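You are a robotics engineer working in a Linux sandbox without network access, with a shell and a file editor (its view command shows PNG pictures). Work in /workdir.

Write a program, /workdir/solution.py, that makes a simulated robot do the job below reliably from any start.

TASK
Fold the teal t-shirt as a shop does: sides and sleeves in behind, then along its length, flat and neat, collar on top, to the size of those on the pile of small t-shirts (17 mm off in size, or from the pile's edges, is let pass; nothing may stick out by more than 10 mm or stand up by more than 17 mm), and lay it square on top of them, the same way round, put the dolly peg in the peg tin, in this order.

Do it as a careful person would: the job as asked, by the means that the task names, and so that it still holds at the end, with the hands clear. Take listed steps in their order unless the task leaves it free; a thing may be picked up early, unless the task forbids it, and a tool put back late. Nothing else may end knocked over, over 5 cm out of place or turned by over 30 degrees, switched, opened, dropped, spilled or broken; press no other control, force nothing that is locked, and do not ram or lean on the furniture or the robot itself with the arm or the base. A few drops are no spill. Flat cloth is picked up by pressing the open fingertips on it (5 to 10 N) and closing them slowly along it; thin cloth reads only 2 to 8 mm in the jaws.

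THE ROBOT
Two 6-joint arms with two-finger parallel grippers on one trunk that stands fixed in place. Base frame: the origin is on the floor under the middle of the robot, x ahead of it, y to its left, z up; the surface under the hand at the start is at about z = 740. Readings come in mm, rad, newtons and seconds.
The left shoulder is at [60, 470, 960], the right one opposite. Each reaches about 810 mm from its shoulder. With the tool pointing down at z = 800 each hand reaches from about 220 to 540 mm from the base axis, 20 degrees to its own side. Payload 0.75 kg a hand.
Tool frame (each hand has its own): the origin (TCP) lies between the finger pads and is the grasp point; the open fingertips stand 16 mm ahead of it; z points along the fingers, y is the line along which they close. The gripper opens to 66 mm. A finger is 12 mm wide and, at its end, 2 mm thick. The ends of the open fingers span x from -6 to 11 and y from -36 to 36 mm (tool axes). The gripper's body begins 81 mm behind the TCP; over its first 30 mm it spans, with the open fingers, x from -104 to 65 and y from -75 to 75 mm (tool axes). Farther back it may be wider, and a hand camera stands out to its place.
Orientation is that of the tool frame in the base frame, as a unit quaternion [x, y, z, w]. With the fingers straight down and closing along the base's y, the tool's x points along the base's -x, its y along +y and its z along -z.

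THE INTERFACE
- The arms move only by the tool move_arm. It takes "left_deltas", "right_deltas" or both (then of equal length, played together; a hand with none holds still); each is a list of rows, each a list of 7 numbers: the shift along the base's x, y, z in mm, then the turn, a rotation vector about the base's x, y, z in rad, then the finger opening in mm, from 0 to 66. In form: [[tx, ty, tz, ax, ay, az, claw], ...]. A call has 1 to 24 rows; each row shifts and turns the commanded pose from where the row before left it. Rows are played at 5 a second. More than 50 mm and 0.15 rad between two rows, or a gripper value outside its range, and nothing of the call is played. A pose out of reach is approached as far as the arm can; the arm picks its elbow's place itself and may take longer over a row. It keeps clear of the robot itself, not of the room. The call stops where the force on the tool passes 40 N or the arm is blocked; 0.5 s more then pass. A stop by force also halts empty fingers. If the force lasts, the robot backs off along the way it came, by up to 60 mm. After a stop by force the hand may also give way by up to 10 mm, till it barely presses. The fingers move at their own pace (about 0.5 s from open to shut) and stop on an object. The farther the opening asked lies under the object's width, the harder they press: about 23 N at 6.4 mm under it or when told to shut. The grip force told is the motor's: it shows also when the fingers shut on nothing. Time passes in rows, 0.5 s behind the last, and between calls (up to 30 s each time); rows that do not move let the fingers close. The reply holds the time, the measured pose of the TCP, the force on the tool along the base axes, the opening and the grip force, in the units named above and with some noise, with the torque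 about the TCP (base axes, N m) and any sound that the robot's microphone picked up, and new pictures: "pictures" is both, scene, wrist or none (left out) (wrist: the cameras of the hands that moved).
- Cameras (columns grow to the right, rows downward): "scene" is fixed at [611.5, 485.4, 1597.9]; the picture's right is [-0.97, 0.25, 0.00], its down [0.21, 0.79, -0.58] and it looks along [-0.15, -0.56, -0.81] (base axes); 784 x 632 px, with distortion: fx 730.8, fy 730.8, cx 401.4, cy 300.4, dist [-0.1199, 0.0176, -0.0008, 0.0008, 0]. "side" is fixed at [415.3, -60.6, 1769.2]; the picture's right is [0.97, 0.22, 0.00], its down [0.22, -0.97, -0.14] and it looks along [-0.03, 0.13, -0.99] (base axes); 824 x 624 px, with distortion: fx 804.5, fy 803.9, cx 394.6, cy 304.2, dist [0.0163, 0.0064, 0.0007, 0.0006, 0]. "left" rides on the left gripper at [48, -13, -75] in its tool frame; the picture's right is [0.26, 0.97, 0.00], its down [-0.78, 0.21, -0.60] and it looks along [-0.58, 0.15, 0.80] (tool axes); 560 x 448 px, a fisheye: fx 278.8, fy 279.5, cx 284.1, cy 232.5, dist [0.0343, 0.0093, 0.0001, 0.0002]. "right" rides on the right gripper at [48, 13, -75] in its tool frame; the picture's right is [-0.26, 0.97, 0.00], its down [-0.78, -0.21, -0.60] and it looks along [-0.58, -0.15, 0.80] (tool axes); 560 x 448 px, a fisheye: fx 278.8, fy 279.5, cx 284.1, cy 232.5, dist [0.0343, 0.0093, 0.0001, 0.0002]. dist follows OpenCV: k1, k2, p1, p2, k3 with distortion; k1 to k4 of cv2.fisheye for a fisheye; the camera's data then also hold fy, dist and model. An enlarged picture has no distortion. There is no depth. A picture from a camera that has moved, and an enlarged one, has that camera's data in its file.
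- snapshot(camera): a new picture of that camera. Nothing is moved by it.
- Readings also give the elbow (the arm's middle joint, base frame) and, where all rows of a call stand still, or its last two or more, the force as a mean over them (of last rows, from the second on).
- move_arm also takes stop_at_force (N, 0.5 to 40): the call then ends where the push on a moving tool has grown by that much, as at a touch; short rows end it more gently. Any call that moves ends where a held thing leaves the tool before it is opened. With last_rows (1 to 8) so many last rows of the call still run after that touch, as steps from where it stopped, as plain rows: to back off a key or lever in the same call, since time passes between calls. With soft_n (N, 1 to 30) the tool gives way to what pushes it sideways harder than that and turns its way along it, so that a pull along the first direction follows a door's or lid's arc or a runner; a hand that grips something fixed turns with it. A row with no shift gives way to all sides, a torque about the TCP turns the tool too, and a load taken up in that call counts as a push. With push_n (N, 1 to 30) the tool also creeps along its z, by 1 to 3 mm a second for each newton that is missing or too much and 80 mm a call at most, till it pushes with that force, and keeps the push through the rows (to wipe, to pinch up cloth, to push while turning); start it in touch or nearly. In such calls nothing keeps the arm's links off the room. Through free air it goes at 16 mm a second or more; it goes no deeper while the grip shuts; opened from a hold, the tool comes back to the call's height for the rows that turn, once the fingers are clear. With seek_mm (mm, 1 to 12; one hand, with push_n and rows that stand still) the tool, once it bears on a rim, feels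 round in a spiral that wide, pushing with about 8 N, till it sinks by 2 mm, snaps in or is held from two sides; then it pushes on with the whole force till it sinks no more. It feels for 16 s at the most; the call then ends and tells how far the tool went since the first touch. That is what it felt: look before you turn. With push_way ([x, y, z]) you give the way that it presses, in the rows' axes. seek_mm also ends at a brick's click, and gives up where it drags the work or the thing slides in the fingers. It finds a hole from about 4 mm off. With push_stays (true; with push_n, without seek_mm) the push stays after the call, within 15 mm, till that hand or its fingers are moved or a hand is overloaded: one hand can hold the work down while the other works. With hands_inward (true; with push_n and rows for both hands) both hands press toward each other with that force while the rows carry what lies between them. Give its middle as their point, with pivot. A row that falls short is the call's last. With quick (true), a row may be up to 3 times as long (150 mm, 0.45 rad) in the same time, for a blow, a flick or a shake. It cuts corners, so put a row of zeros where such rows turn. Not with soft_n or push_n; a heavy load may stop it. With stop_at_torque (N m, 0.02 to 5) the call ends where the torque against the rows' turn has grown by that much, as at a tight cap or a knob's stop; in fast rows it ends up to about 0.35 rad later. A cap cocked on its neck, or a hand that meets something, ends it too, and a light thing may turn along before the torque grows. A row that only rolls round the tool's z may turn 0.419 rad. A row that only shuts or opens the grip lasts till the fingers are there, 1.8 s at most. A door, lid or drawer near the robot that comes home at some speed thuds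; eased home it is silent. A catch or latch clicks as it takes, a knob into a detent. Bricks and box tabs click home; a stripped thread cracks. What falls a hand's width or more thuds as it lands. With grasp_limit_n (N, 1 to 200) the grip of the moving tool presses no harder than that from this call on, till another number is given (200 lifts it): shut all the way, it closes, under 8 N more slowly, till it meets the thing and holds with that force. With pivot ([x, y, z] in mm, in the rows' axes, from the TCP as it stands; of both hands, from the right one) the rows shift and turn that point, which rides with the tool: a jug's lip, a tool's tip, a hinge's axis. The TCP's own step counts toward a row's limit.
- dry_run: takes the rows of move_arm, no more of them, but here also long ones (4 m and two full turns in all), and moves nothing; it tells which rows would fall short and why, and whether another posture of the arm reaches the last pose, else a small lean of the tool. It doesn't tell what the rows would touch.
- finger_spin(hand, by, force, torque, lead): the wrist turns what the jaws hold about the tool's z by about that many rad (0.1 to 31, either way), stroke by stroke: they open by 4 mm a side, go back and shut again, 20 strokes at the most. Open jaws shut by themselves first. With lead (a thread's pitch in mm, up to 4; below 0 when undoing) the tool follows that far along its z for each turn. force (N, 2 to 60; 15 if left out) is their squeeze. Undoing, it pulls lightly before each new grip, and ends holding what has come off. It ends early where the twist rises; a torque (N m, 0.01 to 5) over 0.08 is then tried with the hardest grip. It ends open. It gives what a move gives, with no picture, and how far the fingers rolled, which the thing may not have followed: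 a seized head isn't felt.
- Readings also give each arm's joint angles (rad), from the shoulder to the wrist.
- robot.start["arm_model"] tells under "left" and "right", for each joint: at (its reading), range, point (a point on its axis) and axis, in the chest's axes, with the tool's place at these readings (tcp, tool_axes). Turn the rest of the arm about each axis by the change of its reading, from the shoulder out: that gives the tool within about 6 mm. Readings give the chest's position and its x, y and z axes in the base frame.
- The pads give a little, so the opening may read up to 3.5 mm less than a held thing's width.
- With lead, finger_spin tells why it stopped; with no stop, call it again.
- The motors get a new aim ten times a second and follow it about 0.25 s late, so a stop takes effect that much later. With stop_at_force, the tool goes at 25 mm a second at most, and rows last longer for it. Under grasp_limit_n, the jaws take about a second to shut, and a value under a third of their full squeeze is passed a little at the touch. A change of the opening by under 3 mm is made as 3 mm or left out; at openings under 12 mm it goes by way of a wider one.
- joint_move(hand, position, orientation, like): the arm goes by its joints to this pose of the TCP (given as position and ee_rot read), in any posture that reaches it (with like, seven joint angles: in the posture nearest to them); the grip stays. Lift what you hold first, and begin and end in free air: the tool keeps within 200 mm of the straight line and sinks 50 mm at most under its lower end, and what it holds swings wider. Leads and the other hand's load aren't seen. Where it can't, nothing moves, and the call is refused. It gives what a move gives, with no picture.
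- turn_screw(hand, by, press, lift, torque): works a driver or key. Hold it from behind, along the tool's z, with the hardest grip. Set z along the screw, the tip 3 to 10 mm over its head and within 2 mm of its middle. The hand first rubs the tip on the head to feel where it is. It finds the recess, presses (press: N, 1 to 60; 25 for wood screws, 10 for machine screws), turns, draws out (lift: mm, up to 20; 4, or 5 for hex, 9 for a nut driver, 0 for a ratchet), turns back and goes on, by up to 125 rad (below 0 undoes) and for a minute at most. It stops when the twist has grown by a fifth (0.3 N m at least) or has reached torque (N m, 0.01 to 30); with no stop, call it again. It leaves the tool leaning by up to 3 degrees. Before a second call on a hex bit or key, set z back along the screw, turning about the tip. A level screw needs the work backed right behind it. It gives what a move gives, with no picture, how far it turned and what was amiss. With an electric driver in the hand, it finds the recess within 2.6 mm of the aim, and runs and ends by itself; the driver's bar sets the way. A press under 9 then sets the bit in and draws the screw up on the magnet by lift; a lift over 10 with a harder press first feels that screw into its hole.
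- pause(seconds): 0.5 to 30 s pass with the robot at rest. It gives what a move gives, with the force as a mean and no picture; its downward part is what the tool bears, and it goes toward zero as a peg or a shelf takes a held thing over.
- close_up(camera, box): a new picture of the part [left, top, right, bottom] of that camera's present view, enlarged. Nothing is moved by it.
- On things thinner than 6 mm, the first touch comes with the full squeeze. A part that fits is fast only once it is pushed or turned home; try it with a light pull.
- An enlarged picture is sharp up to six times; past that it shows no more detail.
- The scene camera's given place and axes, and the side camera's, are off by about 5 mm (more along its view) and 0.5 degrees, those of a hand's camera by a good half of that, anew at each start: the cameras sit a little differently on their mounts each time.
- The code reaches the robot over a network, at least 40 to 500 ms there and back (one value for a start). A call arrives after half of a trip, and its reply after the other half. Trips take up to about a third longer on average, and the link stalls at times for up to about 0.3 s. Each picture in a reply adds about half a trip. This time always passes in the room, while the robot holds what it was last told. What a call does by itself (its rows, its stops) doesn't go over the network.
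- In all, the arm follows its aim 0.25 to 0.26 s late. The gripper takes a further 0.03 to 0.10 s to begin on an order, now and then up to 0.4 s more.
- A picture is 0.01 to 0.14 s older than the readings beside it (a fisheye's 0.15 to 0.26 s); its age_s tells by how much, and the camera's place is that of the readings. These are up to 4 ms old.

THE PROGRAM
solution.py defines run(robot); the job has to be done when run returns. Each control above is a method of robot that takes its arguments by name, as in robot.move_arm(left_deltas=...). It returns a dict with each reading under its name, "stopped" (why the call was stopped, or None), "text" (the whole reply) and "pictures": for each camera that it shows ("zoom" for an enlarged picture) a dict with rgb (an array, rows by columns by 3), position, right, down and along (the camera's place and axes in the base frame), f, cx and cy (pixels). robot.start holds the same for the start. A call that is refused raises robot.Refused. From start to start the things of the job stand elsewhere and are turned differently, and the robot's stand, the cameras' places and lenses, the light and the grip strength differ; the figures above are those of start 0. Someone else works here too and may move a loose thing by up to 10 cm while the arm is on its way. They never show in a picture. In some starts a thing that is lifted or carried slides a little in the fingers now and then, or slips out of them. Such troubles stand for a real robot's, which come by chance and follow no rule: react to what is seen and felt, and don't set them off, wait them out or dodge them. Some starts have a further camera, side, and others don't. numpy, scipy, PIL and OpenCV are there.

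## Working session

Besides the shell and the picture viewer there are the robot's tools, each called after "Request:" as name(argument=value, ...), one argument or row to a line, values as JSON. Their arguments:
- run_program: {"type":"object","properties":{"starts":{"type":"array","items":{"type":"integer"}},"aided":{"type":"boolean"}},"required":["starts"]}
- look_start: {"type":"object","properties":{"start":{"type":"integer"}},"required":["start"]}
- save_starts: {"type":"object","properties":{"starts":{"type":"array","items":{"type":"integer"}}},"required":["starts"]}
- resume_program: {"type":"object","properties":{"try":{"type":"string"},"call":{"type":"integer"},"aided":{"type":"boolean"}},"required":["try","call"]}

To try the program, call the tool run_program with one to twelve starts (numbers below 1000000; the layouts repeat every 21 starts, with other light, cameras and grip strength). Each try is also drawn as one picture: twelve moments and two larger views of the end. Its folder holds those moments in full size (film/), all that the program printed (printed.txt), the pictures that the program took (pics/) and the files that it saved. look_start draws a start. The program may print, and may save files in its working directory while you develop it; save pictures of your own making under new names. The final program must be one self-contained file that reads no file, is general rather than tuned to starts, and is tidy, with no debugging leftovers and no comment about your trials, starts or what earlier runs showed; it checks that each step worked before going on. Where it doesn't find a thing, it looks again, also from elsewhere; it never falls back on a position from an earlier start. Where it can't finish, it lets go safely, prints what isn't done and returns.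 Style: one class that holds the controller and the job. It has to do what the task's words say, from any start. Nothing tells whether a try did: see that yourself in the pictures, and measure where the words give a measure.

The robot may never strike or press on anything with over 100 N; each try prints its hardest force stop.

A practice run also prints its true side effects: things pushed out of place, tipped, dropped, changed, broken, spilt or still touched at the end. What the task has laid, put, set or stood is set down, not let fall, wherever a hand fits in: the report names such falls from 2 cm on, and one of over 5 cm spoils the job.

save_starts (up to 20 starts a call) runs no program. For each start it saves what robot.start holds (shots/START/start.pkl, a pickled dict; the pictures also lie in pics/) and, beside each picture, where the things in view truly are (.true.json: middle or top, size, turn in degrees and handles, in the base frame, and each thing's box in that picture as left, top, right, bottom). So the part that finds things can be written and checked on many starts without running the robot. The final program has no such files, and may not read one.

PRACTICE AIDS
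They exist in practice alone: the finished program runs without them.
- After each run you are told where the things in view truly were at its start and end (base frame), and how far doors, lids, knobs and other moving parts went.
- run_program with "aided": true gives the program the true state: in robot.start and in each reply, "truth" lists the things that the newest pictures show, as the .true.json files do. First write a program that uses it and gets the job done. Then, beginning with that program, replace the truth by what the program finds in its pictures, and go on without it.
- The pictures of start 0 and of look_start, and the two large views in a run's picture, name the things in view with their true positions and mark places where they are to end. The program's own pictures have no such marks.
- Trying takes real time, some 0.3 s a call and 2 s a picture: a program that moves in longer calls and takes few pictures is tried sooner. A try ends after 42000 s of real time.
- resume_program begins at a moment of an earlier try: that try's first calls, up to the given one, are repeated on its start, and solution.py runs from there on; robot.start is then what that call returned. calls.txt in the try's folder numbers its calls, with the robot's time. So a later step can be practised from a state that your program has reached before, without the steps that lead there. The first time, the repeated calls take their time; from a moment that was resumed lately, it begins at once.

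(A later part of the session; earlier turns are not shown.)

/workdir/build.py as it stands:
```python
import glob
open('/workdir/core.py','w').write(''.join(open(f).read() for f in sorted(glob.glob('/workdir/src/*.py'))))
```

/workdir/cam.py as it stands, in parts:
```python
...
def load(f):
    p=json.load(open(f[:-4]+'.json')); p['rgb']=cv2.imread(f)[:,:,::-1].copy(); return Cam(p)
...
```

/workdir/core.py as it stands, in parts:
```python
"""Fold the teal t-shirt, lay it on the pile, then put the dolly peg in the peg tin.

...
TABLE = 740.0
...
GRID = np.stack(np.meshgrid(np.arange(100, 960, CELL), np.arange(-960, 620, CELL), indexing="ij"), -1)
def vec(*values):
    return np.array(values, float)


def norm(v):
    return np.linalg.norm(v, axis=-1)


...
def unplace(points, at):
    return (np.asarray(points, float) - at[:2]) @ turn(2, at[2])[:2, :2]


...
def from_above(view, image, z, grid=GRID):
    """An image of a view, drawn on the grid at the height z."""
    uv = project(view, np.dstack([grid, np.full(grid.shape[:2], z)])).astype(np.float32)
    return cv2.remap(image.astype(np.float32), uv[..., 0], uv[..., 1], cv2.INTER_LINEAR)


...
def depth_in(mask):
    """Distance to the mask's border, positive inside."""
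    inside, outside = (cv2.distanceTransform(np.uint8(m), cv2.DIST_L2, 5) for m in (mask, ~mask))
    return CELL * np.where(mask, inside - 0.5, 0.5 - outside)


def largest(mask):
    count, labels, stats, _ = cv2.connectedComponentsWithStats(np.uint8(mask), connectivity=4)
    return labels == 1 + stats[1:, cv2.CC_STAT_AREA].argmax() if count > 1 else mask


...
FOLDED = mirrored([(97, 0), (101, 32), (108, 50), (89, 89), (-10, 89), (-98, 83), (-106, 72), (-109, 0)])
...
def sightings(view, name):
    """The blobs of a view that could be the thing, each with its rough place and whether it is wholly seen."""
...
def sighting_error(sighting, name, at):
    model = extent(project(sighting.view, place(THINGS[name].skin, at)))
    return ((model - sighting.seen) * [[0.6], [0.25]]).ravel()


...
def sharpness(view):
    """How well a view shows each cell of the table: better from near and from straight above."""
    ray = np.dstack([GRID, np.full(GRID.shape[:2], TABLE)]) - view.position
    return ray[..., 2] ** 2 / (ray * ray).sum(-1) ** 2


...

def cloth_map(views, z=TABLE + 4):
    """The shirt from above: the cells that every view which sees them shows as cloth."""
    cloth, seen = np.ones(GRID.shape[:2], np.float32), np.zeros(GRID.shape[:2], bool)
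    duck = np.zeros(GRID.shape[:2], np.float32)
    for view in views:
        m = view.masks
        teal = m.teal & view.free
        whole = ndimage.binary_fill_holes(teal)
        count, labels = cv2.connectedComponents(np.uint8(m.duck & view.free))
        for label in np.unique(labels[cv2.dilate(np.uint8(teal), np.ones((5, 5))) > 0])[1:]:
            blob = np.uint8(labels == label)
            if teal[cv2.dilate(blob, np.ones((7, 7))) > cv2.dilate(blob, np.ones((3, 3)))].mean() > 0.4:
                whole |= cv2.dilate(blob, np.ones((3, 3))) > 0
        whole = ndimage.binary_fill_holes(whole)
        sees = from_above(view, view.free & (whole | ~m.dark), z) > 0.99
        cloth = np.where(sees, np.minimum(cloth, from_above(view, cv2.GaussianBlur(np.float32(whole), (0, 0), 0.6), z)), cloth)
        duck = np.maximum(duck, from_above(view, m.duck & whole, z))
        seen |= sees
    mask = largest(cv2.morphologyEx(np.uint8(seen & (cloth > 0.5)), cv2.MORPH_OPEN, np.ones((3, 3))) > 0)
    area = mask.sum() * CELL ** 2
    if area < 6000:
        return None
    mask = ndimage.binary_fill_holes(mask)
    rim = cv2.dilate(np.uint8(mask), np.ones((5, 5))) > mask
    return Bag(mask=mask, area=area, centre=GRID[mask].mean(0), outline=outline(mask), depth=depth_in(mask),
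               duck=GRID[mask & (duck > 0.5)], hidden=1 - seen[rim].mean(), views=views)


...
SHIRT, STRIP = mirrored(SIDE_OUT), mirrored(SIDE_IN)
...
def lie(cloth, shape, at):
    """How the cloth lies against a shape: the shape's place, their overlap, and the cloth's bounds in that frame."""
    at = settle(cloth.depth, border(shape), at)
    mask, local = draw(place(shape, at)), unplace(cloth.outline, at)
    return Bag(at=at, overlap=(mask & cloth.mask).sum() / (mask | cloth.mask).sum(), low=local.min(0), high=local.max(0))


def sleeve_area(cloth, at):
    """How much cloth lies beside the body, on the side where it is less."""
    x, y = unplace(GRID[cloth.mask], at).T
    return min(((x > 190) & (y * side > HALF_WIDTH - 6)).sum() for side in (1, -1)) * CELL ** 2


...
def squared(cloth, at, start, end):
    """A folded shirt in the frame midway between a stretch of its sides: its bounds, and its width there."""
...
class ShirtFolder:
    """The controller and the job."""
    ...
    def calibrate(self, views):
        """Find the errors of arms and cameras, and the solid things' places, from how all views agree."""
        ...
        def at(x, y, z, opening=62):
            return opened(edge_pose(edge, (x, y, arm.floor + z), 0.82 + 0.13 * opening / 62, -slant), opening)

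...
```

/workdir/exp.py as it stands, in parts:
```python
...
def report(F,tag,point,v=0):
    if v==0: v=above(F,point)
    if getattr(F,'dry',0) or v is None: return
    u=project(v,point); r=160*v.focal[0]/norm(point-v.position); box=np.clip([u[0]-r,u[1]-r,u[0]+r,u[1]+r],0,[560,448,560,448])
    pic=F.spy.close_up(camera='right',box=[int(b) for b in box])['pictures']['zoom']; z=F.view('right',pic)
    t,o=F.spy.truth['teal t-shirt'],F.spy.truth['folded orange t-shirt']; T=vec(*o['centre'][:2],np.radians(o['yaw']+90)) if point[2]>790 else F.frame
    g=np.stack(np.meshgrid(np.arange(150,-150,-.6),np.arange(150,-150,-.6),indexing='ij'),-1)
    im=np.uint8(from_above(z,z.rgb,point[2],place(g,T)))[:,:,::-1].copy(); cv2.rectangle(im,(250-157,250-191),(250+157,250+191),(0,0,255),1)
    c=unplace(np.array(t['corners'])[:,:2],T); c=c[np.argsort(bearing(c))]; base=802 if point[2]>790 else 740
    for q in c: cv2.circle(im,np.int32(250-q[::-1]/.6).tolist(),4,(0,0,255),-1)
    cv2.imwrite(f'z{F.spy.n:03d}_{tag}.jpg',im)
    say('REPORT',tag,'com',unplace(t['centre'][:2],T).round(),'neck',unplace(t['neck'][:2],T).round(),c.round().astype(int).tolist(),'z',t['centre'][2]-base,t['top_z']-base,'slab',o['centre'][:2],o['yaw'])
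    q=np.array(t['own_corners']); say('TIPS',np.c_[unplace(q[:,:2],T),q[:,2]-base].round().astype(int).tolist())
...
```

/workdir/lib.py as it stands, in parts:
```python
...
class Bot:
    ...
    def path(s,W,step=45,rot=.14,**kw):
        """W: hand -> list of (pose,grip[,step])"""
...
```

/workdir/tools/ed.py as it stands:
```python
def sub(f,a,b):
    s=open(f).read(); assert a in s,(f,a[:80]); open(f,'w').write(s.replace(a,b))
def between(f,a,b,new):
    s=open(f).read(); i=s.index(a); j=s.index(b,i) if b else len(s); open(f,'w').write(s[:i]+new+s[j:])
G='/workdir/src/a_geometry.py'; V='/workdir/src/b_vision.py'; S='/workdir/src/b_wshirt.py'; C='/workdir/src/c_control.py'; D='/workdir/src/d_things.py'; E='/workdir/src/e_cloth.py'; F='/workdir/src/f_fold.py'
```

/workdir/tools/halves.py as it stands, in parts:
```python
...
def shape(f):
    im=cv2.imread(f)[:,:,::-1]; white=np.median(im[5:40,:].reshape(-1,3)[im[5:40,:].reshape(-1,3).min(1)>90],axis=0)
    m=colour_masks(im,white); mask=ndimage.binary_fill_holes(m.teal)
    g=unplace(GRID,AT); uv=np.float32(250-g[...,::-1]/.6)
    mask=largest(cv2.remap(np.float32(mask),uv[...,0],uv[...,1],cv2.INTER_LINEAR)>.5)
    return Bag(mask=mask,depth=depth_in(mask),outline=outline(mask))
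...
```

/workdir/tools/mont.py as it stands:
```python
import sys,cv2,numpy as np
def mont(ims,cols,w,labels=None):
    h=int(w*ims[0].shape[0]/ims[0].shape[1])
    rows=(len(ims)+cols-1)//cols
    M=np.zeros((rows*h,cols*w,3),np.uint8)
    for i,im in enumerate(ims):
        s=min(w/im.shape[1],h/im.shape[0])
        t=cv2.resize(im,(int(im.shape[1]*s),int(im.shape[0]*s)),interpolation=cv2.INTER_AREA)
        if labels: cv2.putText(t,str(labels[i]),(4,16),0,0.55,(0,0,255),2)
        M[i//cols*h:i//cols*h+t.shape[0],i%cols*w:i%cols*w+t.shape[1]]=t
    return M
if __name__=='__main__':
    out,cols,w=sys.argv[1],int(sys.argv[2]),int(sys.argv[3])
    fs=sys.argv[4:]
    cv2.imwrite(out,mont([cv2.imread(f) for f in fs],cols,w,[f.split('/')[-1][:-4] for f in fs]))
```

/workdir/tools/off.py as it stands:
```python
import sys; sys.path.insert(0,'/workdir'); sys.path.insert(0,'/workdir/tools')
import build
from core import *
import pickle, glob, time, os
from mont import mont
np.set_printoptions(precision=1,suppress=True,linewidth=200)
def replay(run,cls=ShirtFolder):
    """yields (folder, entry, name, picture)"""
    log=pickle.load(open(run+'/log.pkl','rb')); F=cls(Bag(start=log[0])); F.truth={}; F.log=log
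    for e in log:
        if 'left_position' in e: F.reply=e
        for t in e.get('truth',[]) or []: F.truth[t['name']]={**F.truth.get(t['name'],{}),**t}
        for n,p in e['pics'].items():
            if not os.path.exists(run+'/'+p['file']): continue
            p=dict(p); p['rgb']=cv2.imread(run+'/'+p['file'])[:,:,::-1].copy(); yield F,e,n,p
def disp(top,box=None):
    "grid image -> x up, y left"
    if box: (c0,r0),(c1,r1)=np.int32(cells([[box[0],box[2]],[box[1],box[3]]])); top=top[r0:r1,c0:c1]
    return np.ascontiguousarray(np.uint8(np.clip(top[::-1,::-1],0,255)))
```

```bash
cd /workdir; cat > /tmp/e.py <<'E'
import sys; sys.path.insert(0,'/workdir/tools')
from ed import *
between(V,'def cloth_map','    mask = largest(cv2.morph','''def cloth_pixels(view):
    """The pixels that show the shirt, its print included."""
    teal = view.masks.teal & view.free
    whole = ndimage.binary_fill_holes(teal)
    labels = cv2.connectedComponents(np.uint8(view.masks.duck & view.free))[1]
    for label in np.unique(labels[cv2.dilate(np.uint8(teal), np.ones((5, 5))) > 0])[1:]:
        blob = np.uint8(labels == label)
        if teal[cv2.dilate(blob, np.ones((7, 7))) > cv2.dilate(blob, np.ones((3, 3)))].mean() > 0.4:
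            whole |= cv2.dilate(blob, np.ones((3, 3))) > 0
    return ndimage.binary_fill_holes(whole)


def cloth_map(views, z=TABLE + 4, carve=40):
    """The shirt from above, as the best views of each cell show it; the others cut up to carve mm off its rim."""
    votes, duck = np.zeros((2, *GRID.shape[:2]))
    seen, bare = np.zeros((2, *GRID.shape[:2]), bool)
    for view in views:
        pixels = cloth_pixels(view)
        sees = from_above(view, view.free & (pixels | ~view.masks.dark), z) > 0.99
        vote = sees * (from_above(view, cv2.GaussianBlur(np.float32(pixels), (0, 0), 0.6), z) - 0.5)
        votes += vote * sharpness(view) ** 2
        duck = np.maximum(duck, from_above(view, view.masks.duck & pixels, z))
        seen |= sees
        bare |= vote < 0
    cloth = (votes > 0) & ~(bare & (depth_in(votes > 0) < carve))
''')
sub(V,'np.uint8(seen & (cloth > 0.5))','np.uint8(cloth)')
E
python /tmp/e.py; cat > tools/t5.py <<'E'
from off import *
R={k:[] for k in (99,4,0)}; names=[]
for run in sorted(glob.glob('runs/04[02]_*'))+sorted(glob.glob('runs/029_*')):
    ms=[pickle.load(open(f,'rb')) for f in sorted(glob.glob(run+'/m[0-9]*.pkl'))]
    i=next((i for i,(a,b) in enumerate(zip(ms,ms[1:])) if a.tag=='spread' and b.tag=='checked'),None)
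    if i is None or len(ms)<i+4 or not 60000<ms[i+2].area<85000: continue
    j=next((j for j in range(i+3,len(ms)) if ms[j].area<50000),None)
    if j is None: continue
    use=[ms[i],ms[i+2],ms[j]]
    log=pickle.load(open(run+'/log.pkl','rb')); F=ShirtFolder(Bag(start=log[0])); vs={m.n:[] for m in use}
    for e in log:
        if 'left_position' in e: F.reply=e
        k=next((m.n for m in use if m.n-4<e['n']<=m.n),None)
        if not (e['n']<8 or k) or e['n']==0: continue
        if 'errors' in e: F.errors=e['errors']
        for n,p in e['pics'].items():
            p=dict(p); p['rgb']=cv2.imread(run+'/'+p['file'])[:,:,::-1].copy(); v=F.view(n,p)
            if k: vs[k].append(v)
    names.append(run[5:])
    for carve in R:
        c=cloth_map(vs[use[0].n],744,carve); f=lie(c,SHIRT,use[0].bench); t=use[0].truth
        row=[100*f.overlap,sleeve_area(c,f.at)/100,f.high[0]-f.low[0]-norm(vec(*t['neck'][:2])-np.mean(t['own_corners'][:2],0)[:2])]
        c=cloth_map(vs[use[1].n],749,carve); f=lie(c,STRIP,f.at); s=squared(c,f.at,200,380); t=use[1].truth
        row+=[100*f.overlap,s.width,s.high[1]-s.low[1],s.high[0]-unplace(t['neck'][:2],s.at)[0]]
        c=cloth_map(vs[use[2].n],754,carve); f=lie(c,FOLDED,vec(*c.centre,s.at[2])); s=squared(c,f.at,-85,65)
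        row+=[100*f.overlap,s.high[0]-s.low[0],s.width,s.high[1]-s.low[1]]
        R[carve].append(row)
    print('%-13s'%run[5:],*[np.round(R[k][-1]).astype(int) for k in R])
for k in R: print(k,np.median(R[k],0),np.std(R[k],0))
E
python tools/t5.py
```

```text
040_start105  [ 91  40  43  92 183 191  22  92 230 185 192] [ 91  40  43  93 183 191  22  92 230 186 192] [ 91  44  51  93 184 192  24  90 234 189 194]
040_start107  [ 94  62  12  94 178 184  13  90 212 187 194] [ 94  64  15  94 178 184  13  90 214 187 194] [ 94  70  26  97 182 185  15  92 220 188 195]
040_start108  [ 93  50  35  95 178 188  22  93 225 184 189] [ 93  50  34  96 178 188  22  93 225 184 189] [ 93  50  38  96 179 189  24  92 229 187 190]
040_start111  [ 93  52  27  95 185 201   9  89 219 196 202] [ 93  52  27  95 185 201   9  89 219 196 202] [ 93  55  29  96 186 202  13  89 222 196 203]
040_start114  [ 91  36  31  91 205 228  20  85 224 208 225] [ 91  36  31  91 205 228  20  85 224 208 225] [ 91  41  37  90 206 228  21  84 226 210 225]/workdir/core.py:284: RuntimeWarning: overflow encountered in multiply
  return CELL * np.where(mask, inside - 0.5, 0.5 - outside)
Traceback (most recent call last):
  File "/workdir/tools/t5.py", line 25, in <module>
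    c=cloth_map(vs[use[2].n],754,carve); f=lie(c,FOLDED,vec(*c.centre,s.at[2])); s=squared(c,f.at,-85,65)
                                                             ^^^^^^^^
AttributeError: 'NoneType' object has no attribute 'centre'
```

```bash
cd /workdir; python - <<'E'
import sys; sys.path.insert(0,'/workdir/tools')
from ed import *
sub(V,'inside, outside = (cv2.distanceTransform(np.uint8(m), cv2.DIST_L2, 5) for m in (mask, ~mask))','inside, outside = (cv2.distanceTransform(np.uint8(m), cv2.DIST_L2, 5).clip(0, 1000) for m in (mask, ~mask))')
sub('tools/t5.py',"    if j is None: continue\n","    if j is None or 'start115' in run: continue\n")
E
python tools/t5.py
```

```text
040_start105  [ 91  40  43  92 183 191  22  92 230 185 192] [ 91  40  43  93 183 191  22  92 230 186 192] [ 91  44  51  93 184 192  24  90 234 189 194]
040_start107  [ 94  62  12  94 178 184  13  90 212 187 194] [ 94  64  15  94 178 184  13  90 214 187 194] [ 94  70  26  97 182 185  15  92 220 188 195]
040_start108  [ 93  50  35  95 178 188  22  93 225 184 189] [ 93  50  34  96 178 188  22  93 225 184 189] [ 93  50  38  96 179 189  24  92 229 187 190]
040_start111  [ 93  52  27  95 185 201   9  89 219 196 202] [ 93  52  27  95 185 201   9  89 219 196 202] [ 93  55  29  96 186 202  13  89 222 196 203]
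040_start114  [ 91  36  31  91 205 228  20  85 224 208 225] [ 91  36  31  91 205 228  20  85 224 208 225] [ 91  41  37  90 206 228  21  84 226 210 225]
040_start121  [ 89  30  34  89 180 189  18  92 228 182 186] [ 89  28  35  90 180 189  18  92 228 182 186] [ 89  27  42  91 181 191  20  90 233 182 186]
040_start122  [ 92  52  15  93 191 220  12  88 226 196 213] [ 92  52  17  94 191 220  15  89 228 196 214] [ 93  58  23  94 196 223  20  86 236 202 222]
040_start123  [ 93  49  19  91 182 187   5  93 226 184 189] [ 93  49  20  91 182 187   5  93 226 185 190] [ 93  51  28  92 185 189   9  91 231 189 194]
040_start124  [ 90  47  31  91 179 183  14  93 227 184 190] [ 90  47  31  90 179 184  14  93 227 184 190] [ 91  49  35  92 183 187  16  92 231 188 195]
040_start125  [ 93  53  14  92 173 176   9  95 217 174 178] [ 93  53  16  93 173 176   9  96 218 176 178] [ 93  56  23  96 178 181  11  94 226 181 184]Traceback (most recent call last):
  File "/workdir/tools/t5.py", line 23, in <module>
    c=cloth_map(vs[use[1].n],749,carve); f=lie(c,STRIP,f.at); s=squared(c,f.at,200,380); t=use[1].truth
                                           ~~~^^^^^^^^^^^^^^
  File "/workdir/core.py", line 496, in lie
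    at = settle(cloth.depth, border(shape), at)
                ^^^^^^^^^^^
AttributeError: 'NoneType' object has no attribute 'depth'
```

```bash
cd /workdir; python - <<'E'
import sys; sys.path.insert(0,'/workdir/tools')
from ed import *
sub('tools/t5.py',"vs={m.n:[] for m in use}\n","vs={m.n:[] for m in use}\n    for m in use: m.first=max(e['n'] for e in log if e['n']<=m.n and 'scene' in e['pics'])-3\n")
sub('tools/t5.py',"m.n-4<e['n']","m.first<e['n']")
sub('tools/t5.py'," or 'start115' in run","")
sub('tools/t5.py',"(99,4,0)","(99,3,0)")
E
python tools/t5.py | grep -v "^040"
```

```text
042_start126  [ 85  28  12  83 210 229  -2  81 235 210 228] [ 91  41  45  83 227 248  17  69 253 233 252] [ 92  45  49  83 230 252  21  66 256 241 256]
042_start127  [ 89  37   3  86 170 179 -12  88 238 176 184] [ 91  41  31  91 181 186   0  84 263 183 189] [ 91  47  37  92 185 192   2  80 269 188 193]
042_start130  [ 93  53  22  96 183 193  14  93 226 185 188] [ 93  53  24  96 183 193  14  93 226 185 188] [ 93  54  28  96 186 194  16  91 228 188 192]
042_start131  [ 90  51  29  91 190 195   7  86 236 195 198] [ 90  51  31  92 190 195   9  85 240 196 200] [ 91  53  36  92 192 196  11  82 244 198 204]
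042_start133  [ 93  58  23  94 189 197   8  89 219 196 199] [ 93  58  28  94 190 199  10  89 220 198 201] [ 92  60  34  92 193 203  12  88 223 201 203]
042_start134  [ 92  46  36  95 183 189  13  94 229 182 188] [ 93  52  39  96 183 190  13  93 229 186 190] [ 93  56  42  96 187 192  13  91 232 190 195]
042_start137  [ 92  54  13  93 178 181  -2  92 228 186 190] [ 92  53  19  95 178 182   2  91 230 186 190] [ 92  55  25  96 182 187   6  90 236 186 191]
042_start138  [ 89  39  13  88 176 185  10  90 237 187 196] [ 90  39  12  89 176 184  10  89 241 187 196] [ 91  42  14  90 178 188  12  87 245 188 196]
042_start139  [ 90  47   7  83 174 182  -4  90 237 179 187] [ 91  49   7  82 174 182  -4  90 237 180 187] [ 91  51   9  83 175 184  -4  89 242 181 188]
042_start140  [ 93  60  26  94 178 185   5  92 229 180 186] [ 93  59  26  94 178 185   6  93 229 181 186] [ 93  59  30  96 179 187   8  90 231 183 186]
042_start141  [ 93  53  17  95 185 192  14  90 235 183 191] [ 93  56  18  94 189 194  16  86 237 190 195] [ 93  59  22  94 192 199  18  84 242 194 200]
042_start143  [ 92  52  30  96 181 188  12  93 222 183 189] [ 92  52  32  96 184 191  14  91 229 186 191] [ 92  52  35  95 188 195  18  88 233 190 196]
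029_start85   [ 93  56  15  90 179 183   3  93 222 185 191] [ 93  52  19  91 179 183   3  92 225 185 191] [ 93  52  23  92 179 185   5  92 228 185 191]
029_start86   [ 92  55  16  93 190 200  12  84 231 205 211] [ 92  56  16  93 190 201  12  83 230 206 214] [ 92  59  20  93 192 203  14  80 236 209 218]
029_start87   [ 93  62  17  96 180 185  18  89 223 198 205] [ 93  62  17  96 180 185  18  89 223 198 205] [ 93  62  17  98 182 187  20  88 225 199 206]
029_start88   [ 93  73  29  96 179 190  11  93 225 183 187] [ 93  74  29  96 179 191  11  92 225 185 188] [ 94  78  34  95 181 196  13  91 228 187 190]
029_start89   [ 92  47  15  94 178 182  11  95 226 181 185] [ 92  46  18  94 178 182  11  95 226 181 185] [ 93  45  21  95 180 185  15  93 231 183 188]
029_start90   [ 91  59  20  94 177 184   9  93 223 180 185] [ 91  60  20  94 177 185   9  93 224 181 187] [ 92  61  23  95 180 187   9  92 228 183 189]
029_start91   [ 91  53  48  92 173 179  15  94 228 180 184] [ 92  53  50  93 174 181  15  95 230 180 184] [ 92  55  54  95 177 186  19  94 233 182 184]
029_start92   [ 93  79  19  93 171 186   7  92 217 176 182] [ 93  79  19  94 171 186   7  93 218 177 182] [ 94  79  21  94 173 189   9  93 222 179 182]
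029_start94   [ 93  48  17  93 190 197  21  89 223 192 200] [ 93  48  20  93 190 197  21  89 223 193 200] [ 93  52  26  93 191 197  23  89 227 195 200]
029_start95   [ 92  75  16  93 185 190   4  90 222 189 198] [ 93  77  21  94 185 190   8  90 225 190 198] [ 93  79  26  94 187 191  10  89 230 192 199]
029_start96   [ 92  57  37  94 185 190  17  89 214 191 200] [ 93  58  37  94 187 193  17  89 216 192 200] [ 93  63  41  93 189 196  19  88 220 196 204]
029_start98   [ 93  64  27  95 179 186  17  83 212 207 222] [ 93  66  29  95 179 186  16  83 216 208 227] [ 93  68  32  96 181 186  18  82 222 211 230]
99 [ 92.4  52.4  19.   93.3 179.8 187.7  11.7  90.5 225.5 184.8 190.7] [ 1.7 11.2 10.1  3.2  8.3 12.2  7.5  3.4  6.7  9.2 12.1]
3 [ 92.5  52.2  24.   93.8 180.5 188.2  12.6  91.2 225.8 186.4 191.8] [ 1.2 11.1  9.9  3.   9.9 13.8  6.1  4.9  9.7 11.  14.7]
0 [ 92.6  54.6  28.2  93.9 182.9 190.8  14.1  89.3 230.6 189.1 195.1] [ 1.  10.8 10.2  3.1 10.1 13.8  6.4  5.3 10.  11.8 15.1]
```

```bash
cd /workdir; cat > tools/t6.py <<'E'
from off import *
import core
for run in sys.argv[1:]:
    views=[]; first=None
    for F,e,n,p in replay(run):
        if e['n']==0: continue
        if 'errors' in e and abs(e['errors']['left']).sum()>0:
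            if first is None: first=e['errors']['left'].copy()
            elif abs(first-e['errors']['left']).sum()>0: break
        views.append(F.view(n,p)); views[-1].n=e['n']
    F.calibrate(views[:8]); F.calibrate(views); print(run,len(views))
    for k,v in F.errors.items(): print(' ',k,np.degrees(v[:-3]),v[-3:])
    for name,t in (('tin','peg tin'),('peg','dolly peg'),('pile','folded orange t-shirt')):
        print(' ',name,F.things[name][:2],F.things[name][:2]-F.truth[t]['centre'][:2])
        for v in views:
            for s in sightings(v,name):
                if norm(s.at[:2]-F.things[name][:2])<70: print('     ',v.n,v.name,s.whole,(s.at[:2]-F.things[name][:2]).round(),abs(sighting_error(s,name,F.things[name])).reshape(2,-1).max(1))
E
python tools/t6.py runs/042_start126 runs/042_start127
```

```text
runs/042_start126 16
  left [ 2.3 -0.9  0.7 -4.2 -0.5  3.   0.1 -0.3 -0.1] [ 4.6 -0.9 -0.2]
  right [-0.  -0.7  1.1  1.3 -4.9  2.1 -0.5  0.1  0.1] [-0.4  1.5  0.4]
  scene [-0. -0.  0.] [-0.  0. -0.]
  side [-0.2 -0.1 -0.5] [-0.1  1.1 -0.3]
  tin [671.2 118.9] [12.2  4.9]
      2 scene False [-22. -17.] [11.8  0.5]
      3 side True [3. 0.] [0.5 0.6]
      8 left True [2. 2.] [1.3 0.5]
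      9 right False [  8. -33.] [10.1  4.2]
      12 left True [ 4. -3.] [0.3 0.3]
      13 right False [5. 1.] [2.  0.6]
      16 left True [ 8. -4.] [0.9 0.3]
      18 left False [7. 9.] [1.1 0.2]
      20 left False [17.  1.] [9.3 3.5]
      22 right False [11.  7.] [5.2 2. ]
      24 right False [20. 10.] [0.3 0.1]
      26 right True [13.  8.] [0.4 0.3]
  peg [375.6 -14.9] [10.6  1.1]
      2 scene False [-24. -11.] [12.6  0.3]
      3 side True [0. 1.] [0.2 0.2]
      8 left True [1. 1.] [0.4 0.2]
      9 right True [-0.  0.] [0.1 0.3]
      12 left True [1. 1.] [0.4 0.2]
      13 right True [ 1. -2.] [0.5 0.5]
      18 left True [-0. -1.] [0.4 0.3]
      20 left True [ 1. -1.] [0.6 0.4]
      22 right True [-0.  1.] [0.5 0.2]
      24 right True [-0.  0.] [0.5 0.4]
      28 right True [-1.  1.] [0.3 0.3]
  pile [ 527.1 -536.8] [6.1 2.2]
      6 right True [2. 3.] [1.5 0.8]
      9 right False [7. 2.] [1.5 0.8]
      12 left False [ 4. -5.] [4.9 2.9]
      28 right True [2. 1.] [2.3 1.2]
      30 right False [4. 2.] [2.5 1.1]
runs/042_start127 16
  left [-1.7 -1.  -0.8  2.4  1.6 -0.6  0.   0.1  0.1] [-0.1  0.2  0.1]
  right [-0.2 -0.2  0.1 -0.4  1.1 -2.4 -0.1  0.2  0.1] [ 2.8  1.6 -2.7]
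  scene [0.2 0.2 0.7] [0.6 2.4 0.6]
  side [-0.4 -0.1  0.3] [-0.8 -1.1 -1.5]
  tin [541.8 -48. ] [-0.2 -2. ]
      2 scene True [-2. -3.] [0.5 0.3]
      3 side True [2. 2.] [0.6 0.3]
      8 left False [-6. 31.] [9.3 3.6]
      9 right False [3. 4.] [0.6 0.3]
      12 left False [1. 5.] [2.6 0.7]
      13 right True [4. 2.] [0.4 0.3]
      16 left True [ 6. -6.] [0.6 0.6]
      22 right False [ 30. -35.] [16.8  7. ]
      24 right True [18.  6.] [0.6 0.2]
      26 right True [8. 4.] [0.5 0.4]
      28 right False [-2.  7.] [3.9 1.7]
  peg [ 319.  -199.3] [-2.  -0.3]
      2 scene True [ 1. -2.] [0.5 0.2]
      3 side True [ 1. -0.] [0.3 0.3]
      9 right True [0. 0.] [0.3 0.1]
      12 left True [ 1. -0.] [0.2 0.3]
      13 right True [-0. -1.] [0.2 0.1]
      16 left False [ -1. -11.] [3.2 0.6]
      20 left True [ 1. -3.] [0.3 0.6]
      22 right True [-0.  1.] [0.5 0.2]
      24 right True [0. 0.] [0.7 0.4]
      28 right True [-1. -1.] [0.4 0.1]
  pile [ 365.6 -682.3] [-8.4 -0.3]
      2 scene True [ 6. -5.] [2.5 0.5]
      6 right False [3. 3.] [2.1 0.5]
      28 right True [ 1. -0.] [1.9 1.1]
      30 right False [1. 1.] [2.  0.6]
```

```bash
cd /workdir; ls; wc -l src/*.py; cat build.py; cat wrapper.py
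```

```text
__pycache__
a.png
b.png
build.py
cam.py
core.py
dev.py
exp.py
layouts.pkl
lib.py
pics
runs
shots
solution.py
src
src_old13
src_old27
src_old28
src_old39
src_old41
src_old42
start0
tools
view
wrapper.py
xf.py
xs.py
  232 src/a_geometry.py
  224 src/b_vision.py
   91 src/b_wshirt.py
  232 src/c_control.py
  247 src/d_things.py
  286 src/e_cloth.py
  277 src/f_fold.py
 1589 total
import glob
open('/workdir/core.py','w').write(''.join(open(f).read() for f in sorted(glob.glob('/workdir/src/*.py'))))
import sys; sys.path.insert(0,'/workdir')
from exp import *
core.LAY_ATTEMPTS=2
def job(F):
    F.survey(); F.attempt(F.fold_and_stack)
    inspect(F,'end',vec(*F.things['pile'][:2],815))
    for s in(F.put_tin_back,F.put_peg_in_tin): F.attempt(s)
    F.stand_clear()
def run(robot): launch(robot,X,job)
```

```bash
cd /workdir; cat src/e_cloth.py
```

```text
    # ---- Handling cloth

    def look_at_shirt(self, height=4.0):
        """Map the shirt's outline at a height over the table, from more places where some of it is hidden."""
        views = []
        for pose in (ACROSS, OVER, WIDE):
            views += self.look_from({hand: self.own(hand, pose) for hand in HANDS})
            if pose is ACROSS:
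                views += [self.view(name) for name in self.robot.start["pictures"] if name not in HANDS]
            cloth = cloth_map(views, TABLE + height)
            if cloth and (cloth.hidden < 0.015 or pose is WIDE):
                self.cloth = cloth
                return cloth
        raise Unfinished("the teal t-shirt is not in sight")

    def bite(self, point, out, **how):
        """Where and how to pinch: a point of the outline and the bearing out of the cloth there."""
        return Bag(**{**dict(point=point, out=way(out), closing=out, depth=14, opening=36, thickness=10, base=0), **how})

    def edge_bite(self, at, toward, within=(-np.inf, np.inf), **how):
        """A bite at the outline's farthest point toward an angle of a frame, within a stretch of the frame's x."""
        local = unplace(self.cloth.outline, at)
        reach = np.where((local[:, 0] > within[0]) & (local[:, 0] < within[1]), local @ way(toward), -np.inf)
        near = norm(local - local[reach.argmax()]) < 25
        return self.bite(self.cloth.outline[near & (reach > reach.max() - 2)].mean(0), at[2] + toward, **how)

    def pinch_poses(self, bites):
        """The poses for bites, or None if one is out of reach or too near the pile."""
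        likes, tips = {}, {}
        for hand, bite in bites.items():
            if not bite.base and (abs(unplace(bite.point, self.things["pile"])) < PILE_SIZE / 2 + 15).all():
                return None
            home = outward(hand, bite.point)
            likes[hand] = home + wrap(bite.closing + np.pi / 2 - home, np.pi), 0.1
            tips[hand] = vec(*(bite.point - bite.depth * bite.out), self.arms[hand].floor + bite.base)
        poses = poses_at(tips, likes)
        for pose in (poses or {}).values():
            pose[:2] += 3 * way(pose[3])
        return poses

    def edge_shift(self, view, bite):
        """How far the cloth's edge about a bite lies from the map's in a close view."""
        patch, z = bite.point + GRID[:56, :56] - GRID[28, 28], TABLE + 0.6 * bite.thickness
        seen = from_above(view, view.free & (view.masks.teal | ~view.masks.dark), z, patch) > 0.99
        seen &= norm(patch - bite.point) < 50
        cloth = from_above(view, view.masks.teal, z, patch)[seen]
        shifts = [vec(*shift) for shift in product(np.arange(-16, 17, 2), repeat=2)]
        return min(shifts, key=lambda s: abs(sample(self.cloth.mask, patch[seen] - s) - cloth).sum() + 0.25 * s @ s)

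    def pinch(self, bites):
        """Press the open fingertips on the cloth and close them. Returns whether every hand holds cloth.

        Each bite then tells where the cloth lay that is now at the jaws (held), and that in the map (mapped).
        """
        poses = self.pinch_poses(bites)
        if poses is None or not self.travel({h: pose + raised(34 + bites[h].thickness) for h, pose in poses.items()}, 36):
            return False
        shifts = {hand: self.edge_shift(self.view(hand), bite) if bite.depth else vec(0, 0) for hand, bite in bites.items()}
        for hand, pose in poses.items():
            pose[:2] += shifts[hand]
        self.move({h: [(pose + raised(12 + bites[h].thickness), bites[h].opening), pose - raised(4)]
                   for h, pose in poses.items()}, step=15)
        for _ in range(4):
            deeper = {}
            for hand in poses:
                reach = norm(self.tip(hand)[:2] - SHOULDER[hand][:2])
                push = self.reply[hand + "_wrist_force"][2] - 2000 / reach
                if push < 4.0 and self.arms[hand].pose[2] > TABLE + bites[hand].base - 22:
                    deeper[hand] = [self.arms[hand].pose - raised((8.5 - push) * reach ** 2 / 400e3)]
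            if not deeper or not self.move(deeper):
                break
        for hand, bite in bites.items():
            bite.held = self.tip(hand)[:2] - 0.28 * bite.opening * bite.out
            bite.mapped = bite.held - shifts[hand]
        self.move({hand: [(None, 0)] for hand in poses})
        for hand, bite in bites.items():
            arm = self.arms[hand]
            arm.pinched = arm.pose[3:5].copy()
            if bite.thickness <= 10:
                arm.floor = np.clip(self.tip(hand)[2], TABLE - 2, min(TABLE + 8, arm.floor + 3))
        return self.holds(poses)

    def holds(self, hands):
        return all(self.arms[hand].grip == 0 and self.gap(hand) > 0.8 for hand in hands)

    def lead(self, tracks, spin=0.0, step=45.0):
        """Lead held cloth along tracks (x, y, height over the table), turning the hands by spin on the way.

        Points out of reach are drawn in. Returns whether the cloth is still held at the end.
        """
        hands = list(tracks)
        last = np.array([self.arms[hand].pose for hand in hands])
        points = [last[:, :3]]
        for stop in zip(*tracks.values()):
            goal = np.array([point + vec(0, 0, self.arms[hand].floor) for hand, point in zip(hands, stop)])
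            points += list(np.linspace(points[-1], goal, int(norm(goal - points[-1]).max() / (2 * step)) + 2)[1:])
        stops = []
        for tips in points[1:]:
            for hand in hands:
                self.arms[hand].pinched[0] += spin / (len(points) - 1)
            likes = {hand: (self.arms[hand].pinched + pose[3:5]) / 2 for hand, pose in zip(hands, last)}
            for _ in range(40):
                poses = poses_at(dict(zip(hands, tips)), likes)
                if poses:
                    break
                tips = tips + [vec(*way(outward(hand, tip)), 0) * (-4 if tip[0] > 285 else 4) for hand, tip in zip(hands, tips)]
            else:
                return False
            last = np.array([poses[hand] for hand in hands])
            stops.append(last)
        for _ in range(3):
            arrived = self.move(dict(zip(hands, zip(*stops))), step)
            if arrived or not self.holds(hands):
                return arrived and self.holds(hands)
            passed = np.argmin([norm(stop[0, :3] - self.tip(hands[0])) for stop in stops])
            stops = stops[min(passed + 1, len(stops) - 1):]
        return False

    def release(self, strokes, opening=26):
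        """Open, and stroke each hand's pinch flat on the way out."""
        plan = {}
        for hand, stroke in strokes.items():
            pose = self.arms[hand].pose
            out = next((option.pose for share in np.linspace(1, 0.2, 5)
                        for option in pose_options(hand, pose[:3] + share * vec(*stroke, 0), *pose[3:5])), pose)
            plan[hand] = [(None, opening), out, out + raised(50)]
        self.move(plan, step=22)

    def pull_taut(self):
        """Draw the hands apart till the cloth holds them back. Returns half the span at which it is just taut."""
        left, right = (self.arms[hand].pose[:3] - vec(0, 0, self.arms[hand].floor) for hand in HANDS)
        half = norm(left - right) / 2
        slack = min(2 * half - norm(self.tip("left") - self.tip("right")), 4)
        while half < 225:
            half += 12
            if not self.lead({hand: [(left + right) / 2 + SIDE[hand] * half * unit(left - right)] for hand in HANDS}):
                break
            apart = norm(self.tip("left") - self.tip("right"))
            if 2 * half - apart > slack + 10:
                return (apart + slack) / 2
        return half

    def put_down(self):
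        """After a slip or a miss, lay down on the bench what the hands still hold, and let go."""
        holding = [hand for hand in HANDS if self.holds([hand])]
        height = max([self.tip(hand)[2] - TABLE for hand in holding], default=0)
        if height > 150:
            for hand in set(HANDS) - set(holding):
                self.move({hand: [self.arms[hand].pose + raised(30), self.own(hand, REST)]})
            half = norm(self.tip("left") - self.tip("right")) / 2 - 10 if len(holding) == 2 else 0
            self.lead({hand: [place(vec(x, SIDE[hand] * half, z), self.bench) for x, z in ((300, HANG), (40, 60), (40, 14))]
                       for hand in holding})
        elif height > 35:
            self.lead({hand: [vec(*self.tip(hand)[:2], 25)] for hand in holding})
        shut = [hand for hand in HANDS if self.arms[hand].grip == 0]
        if shut:
            self.release({hand: vec(0, 0) for hand in shut})

    # ---- Spreading the shirt

    def lay(self, bites, end, facing, travel):
        """Take the shirt by two points, let it hang, pull it taut, and lay it out toward the origin of the frame end.

        facing is then the bearing from the right hand to the left, and travel how far off the laying begins.
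        """
        if not self.pinch(bites):
            return False
        left, right = bites["left"].held, bites["right"].held
        spin, half = wrap(facing - bearing(left - right)), max(norm(left - right) / 2 - 6, 85)
        hanging = place(vec(0.65 * travel, 0), end)

        def abreast(*stops):
            return {hand: [vec(*(place(vec(x, 0), end) + SIDE[hand] * half * way(facing)), z) for x, z in stops] for hand in HANDS}

        lift = {hand: [vec(*((left + right) / 2 * (1 - share) + hanging * share + SIDE[hand] * half * way(facing - spin * (1 - share))),
                           50 + share * (HANG - 50)) for share in np.linspace(0, 1, 6)] for hand in HANDS}
        if not self.lead(lift, spin):
            return False
        half = self.pull_taut() + 2
        far = next((x for x in np.arange(travel, 0, -8) if poses_at(
            {hand: track[0] + vec(0, 0, TABLE + 4) for hand, track in abreast((x, HANG - 25)).items()},
            {hand: (0, 1.3) for hand in HANDS})), 0)
        if not (self.holds(HANDS) and self.lead(abreast((far - 25, HANG), (far, HANG - 35), (far - 15, 375), (45, 45)))):
            return False
        half -= 4
        if not self.lead(abreast((18, LOW)), step=20):
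            return False
        self.last_held = np.array([self.tip(hand)[:2] for hand in HANDS])
        self.release({hand: -25 * way(end[2]) for hand in HANDS})
        return True

    def drag(self, hand, bite, goal):
        """Pull the shirt over the table by one point."""
        if not (self.pinch({hand: bite}) and self.lead({hand: [vec(*bite.held, 22), vec(*goal, 22), vec(*goal, 10)]})):
            return False
        self.release({hand: vec(0, 0)})
        return True

    def corner_bites(self, pair):
        """Bites at two corners for the left and the right hand; across the tips of a heap."""
        bites = {hand: self.bite(corner.point, bearing(corner.out)) for hand, corner in zip(HANDS, pair)}
        for bite in bites.values():
            if self.cloth.area < HEAP_AREA:
                bite.depth, bite.opening, bite.closing, bite.thickness = 19, 50, bite.closing + np.pi / 2, 20
        return bites

    def lay_by(self, pair, away):
        """Lay the shirt out by two corners, toward the robot or away; or pull one nearer that its hand does not reach."""
        bites = self.corner_bites(pair)
        for hand, other in (HANDS, HANDS[::-1]):
            if not self.pinch_poses({hand: bites[hand]}):
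                toward = SHOULDER[hand][:2] - bites[hand].point
                goal = bites[hand].point + unit(toward) * max(norm(toward) - 665, 50)
                return self.drag(other, bites[hand], vec(max(goal[0], self.bench[0] + 50), goal[1]))
        if away:
            return self.lay(bites, self.bench + vec(410, 0, np.pi), np.pi / 2, 390)
        return self.lay(bites, self.bench, np.pi / 2, 440)

    def turn_round(self, pair):
        """Set an edge down at a quarter turn, change hands, and lay the shirt out by it after another quarter turn."""
        facing = 0.0 if pair[0].point[0] > pair[1].point[0] else np.pi
        if not self.lay(self.corner_bites(pair), self.bench + vec(165, 0, np.pi / 2 - facing), facing, 210):
            return False
        found = corners(self.look_at_shirt())
        return self.lay_by([min(found, key=lambda corner: norm(corner.point - held)) for held in self.last_held[::-1]], False)

    def spread_once(self):
        """One step toward the shirt lying open: lay a heap out by its tips, else by the free edge that is most like the hem."""
        cloth, heap = self.cloth, self.cloth.area < HEAP_AREA

        def rank(edge):
            if heap:
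                return -edge.length - 60 * sum(end.sharp for end in edge.ends)
            return edge.doubt + 30 * sum(norm(self.last_held - end.point).min() < 70 for end in edge.ends)

        for edge in sorted(edges(cloth), key=rank):
            bites = self.corner_bites(edge.ends).values()
            if edge.length < 170 or not all(any(self.pinch_poses({hand: bite}) for hand in HANDS) for bite in bites):
                continue
            face_up, askew = len(cloth.duck) > DUCK_CELLS, abs(wrap(edge.frame[2]))
            near = askew < np.pi / 2
            pair = edge.ends if near else edge.ends[::-1]
            if heap or edge.doubt > 2.3:
                return self.lay_by(pair, heap or near == face_up)
            if abs(askew - np.pi * face_up) < 1.75:
                return self.lay_by(edge.ends[::-1] if face_up else edge.ends, False)
            return self.turn_round(pair) if self.pinch_poses(self.corner_bites(pair)) else self.lay_by(pair, False)
        hand, point = min(product(HANDS, cloth.outline), key=lambda choice: norm(choice[1] - SHOULDER[choice[0]][:2]))
        bite = self.bite(point, bearing(point - cloth.centre), depth=22, opening=54)
        return self.drag(hand, bite, point + place(vec(150, 0), self.bench) - cloth.centre)

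    def fetch(self):
        """Lift the shirt from on or beside the pile, and lay it down on the bench."""
        on_pile = depth_in(draw(place(FOLDED, self.things["pile"])))
        top = cloth_map(self.cloth.views, PILE_TOP + 10) or self.cloth
        room, base = np.minimum(top.depth, on_pile), PILE_TOP - TABLE
        if room.max() < 30:
            room, base = np.minimum(self.cloth.depth, -on_pile - 30), 0
        spots = GRID[room > min(room.max() - 3, 34)]
        point = spots[norm(spots - SHOULDER["right"][:2]).argmin()]
        bite = self.bite(point, outward("right", point) + np.pi / 2, depth=0, opening=54, thickness=25, base=base)
        if self.pinch({"right": bite}):
            self.lead({"right": [vec(*point, HANG), vec(*place(vec(200, 0), self.bench), HANG)]})
        self.put_down()

    def spread(self):
        """Get the shirt to lie flat on the bench, face down, its hem toward the robot. Returns its frame."""
        lays = 0
        for _ in range(14):
            cloth = self.look_at_shirt()
            if cloth.mask[draw(place(FOLDED * 1.25, self.things["pile"]))].any() and cloth.area < HEAP_AREA * 1.5:
                self.fetch()
                continue
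            fit = lie(cloth, SHIRT, self.bench)
            placed = norm(fit.at[:2] - self.bench[:2]) < 60 and abs(fit.at[2]) < 0.2
            if placed and len(cloth.duck) <= DUCK_CELLS and fit.overlap > 0.8 and fit.high[0] - fit.low[0] > 400:
                if fit.overlap > 0.905 - 0.012 * lays and sleeve_area(cloth, fit.at) > 4000 - 700 * lays:
                    return fit.at
                lays += 1
                done = self.lay({hand: self.edge_bite(fit.at, SIDE[hand] * 2.36, (-50, 60)) for hand in HANDS}, self.bench, np.pi / 2, 440)
            else:
                done = self.spread_once()
            if not done:
                self.put_down()
        raise Unfinished("the t-shirt could not be spread out")
```

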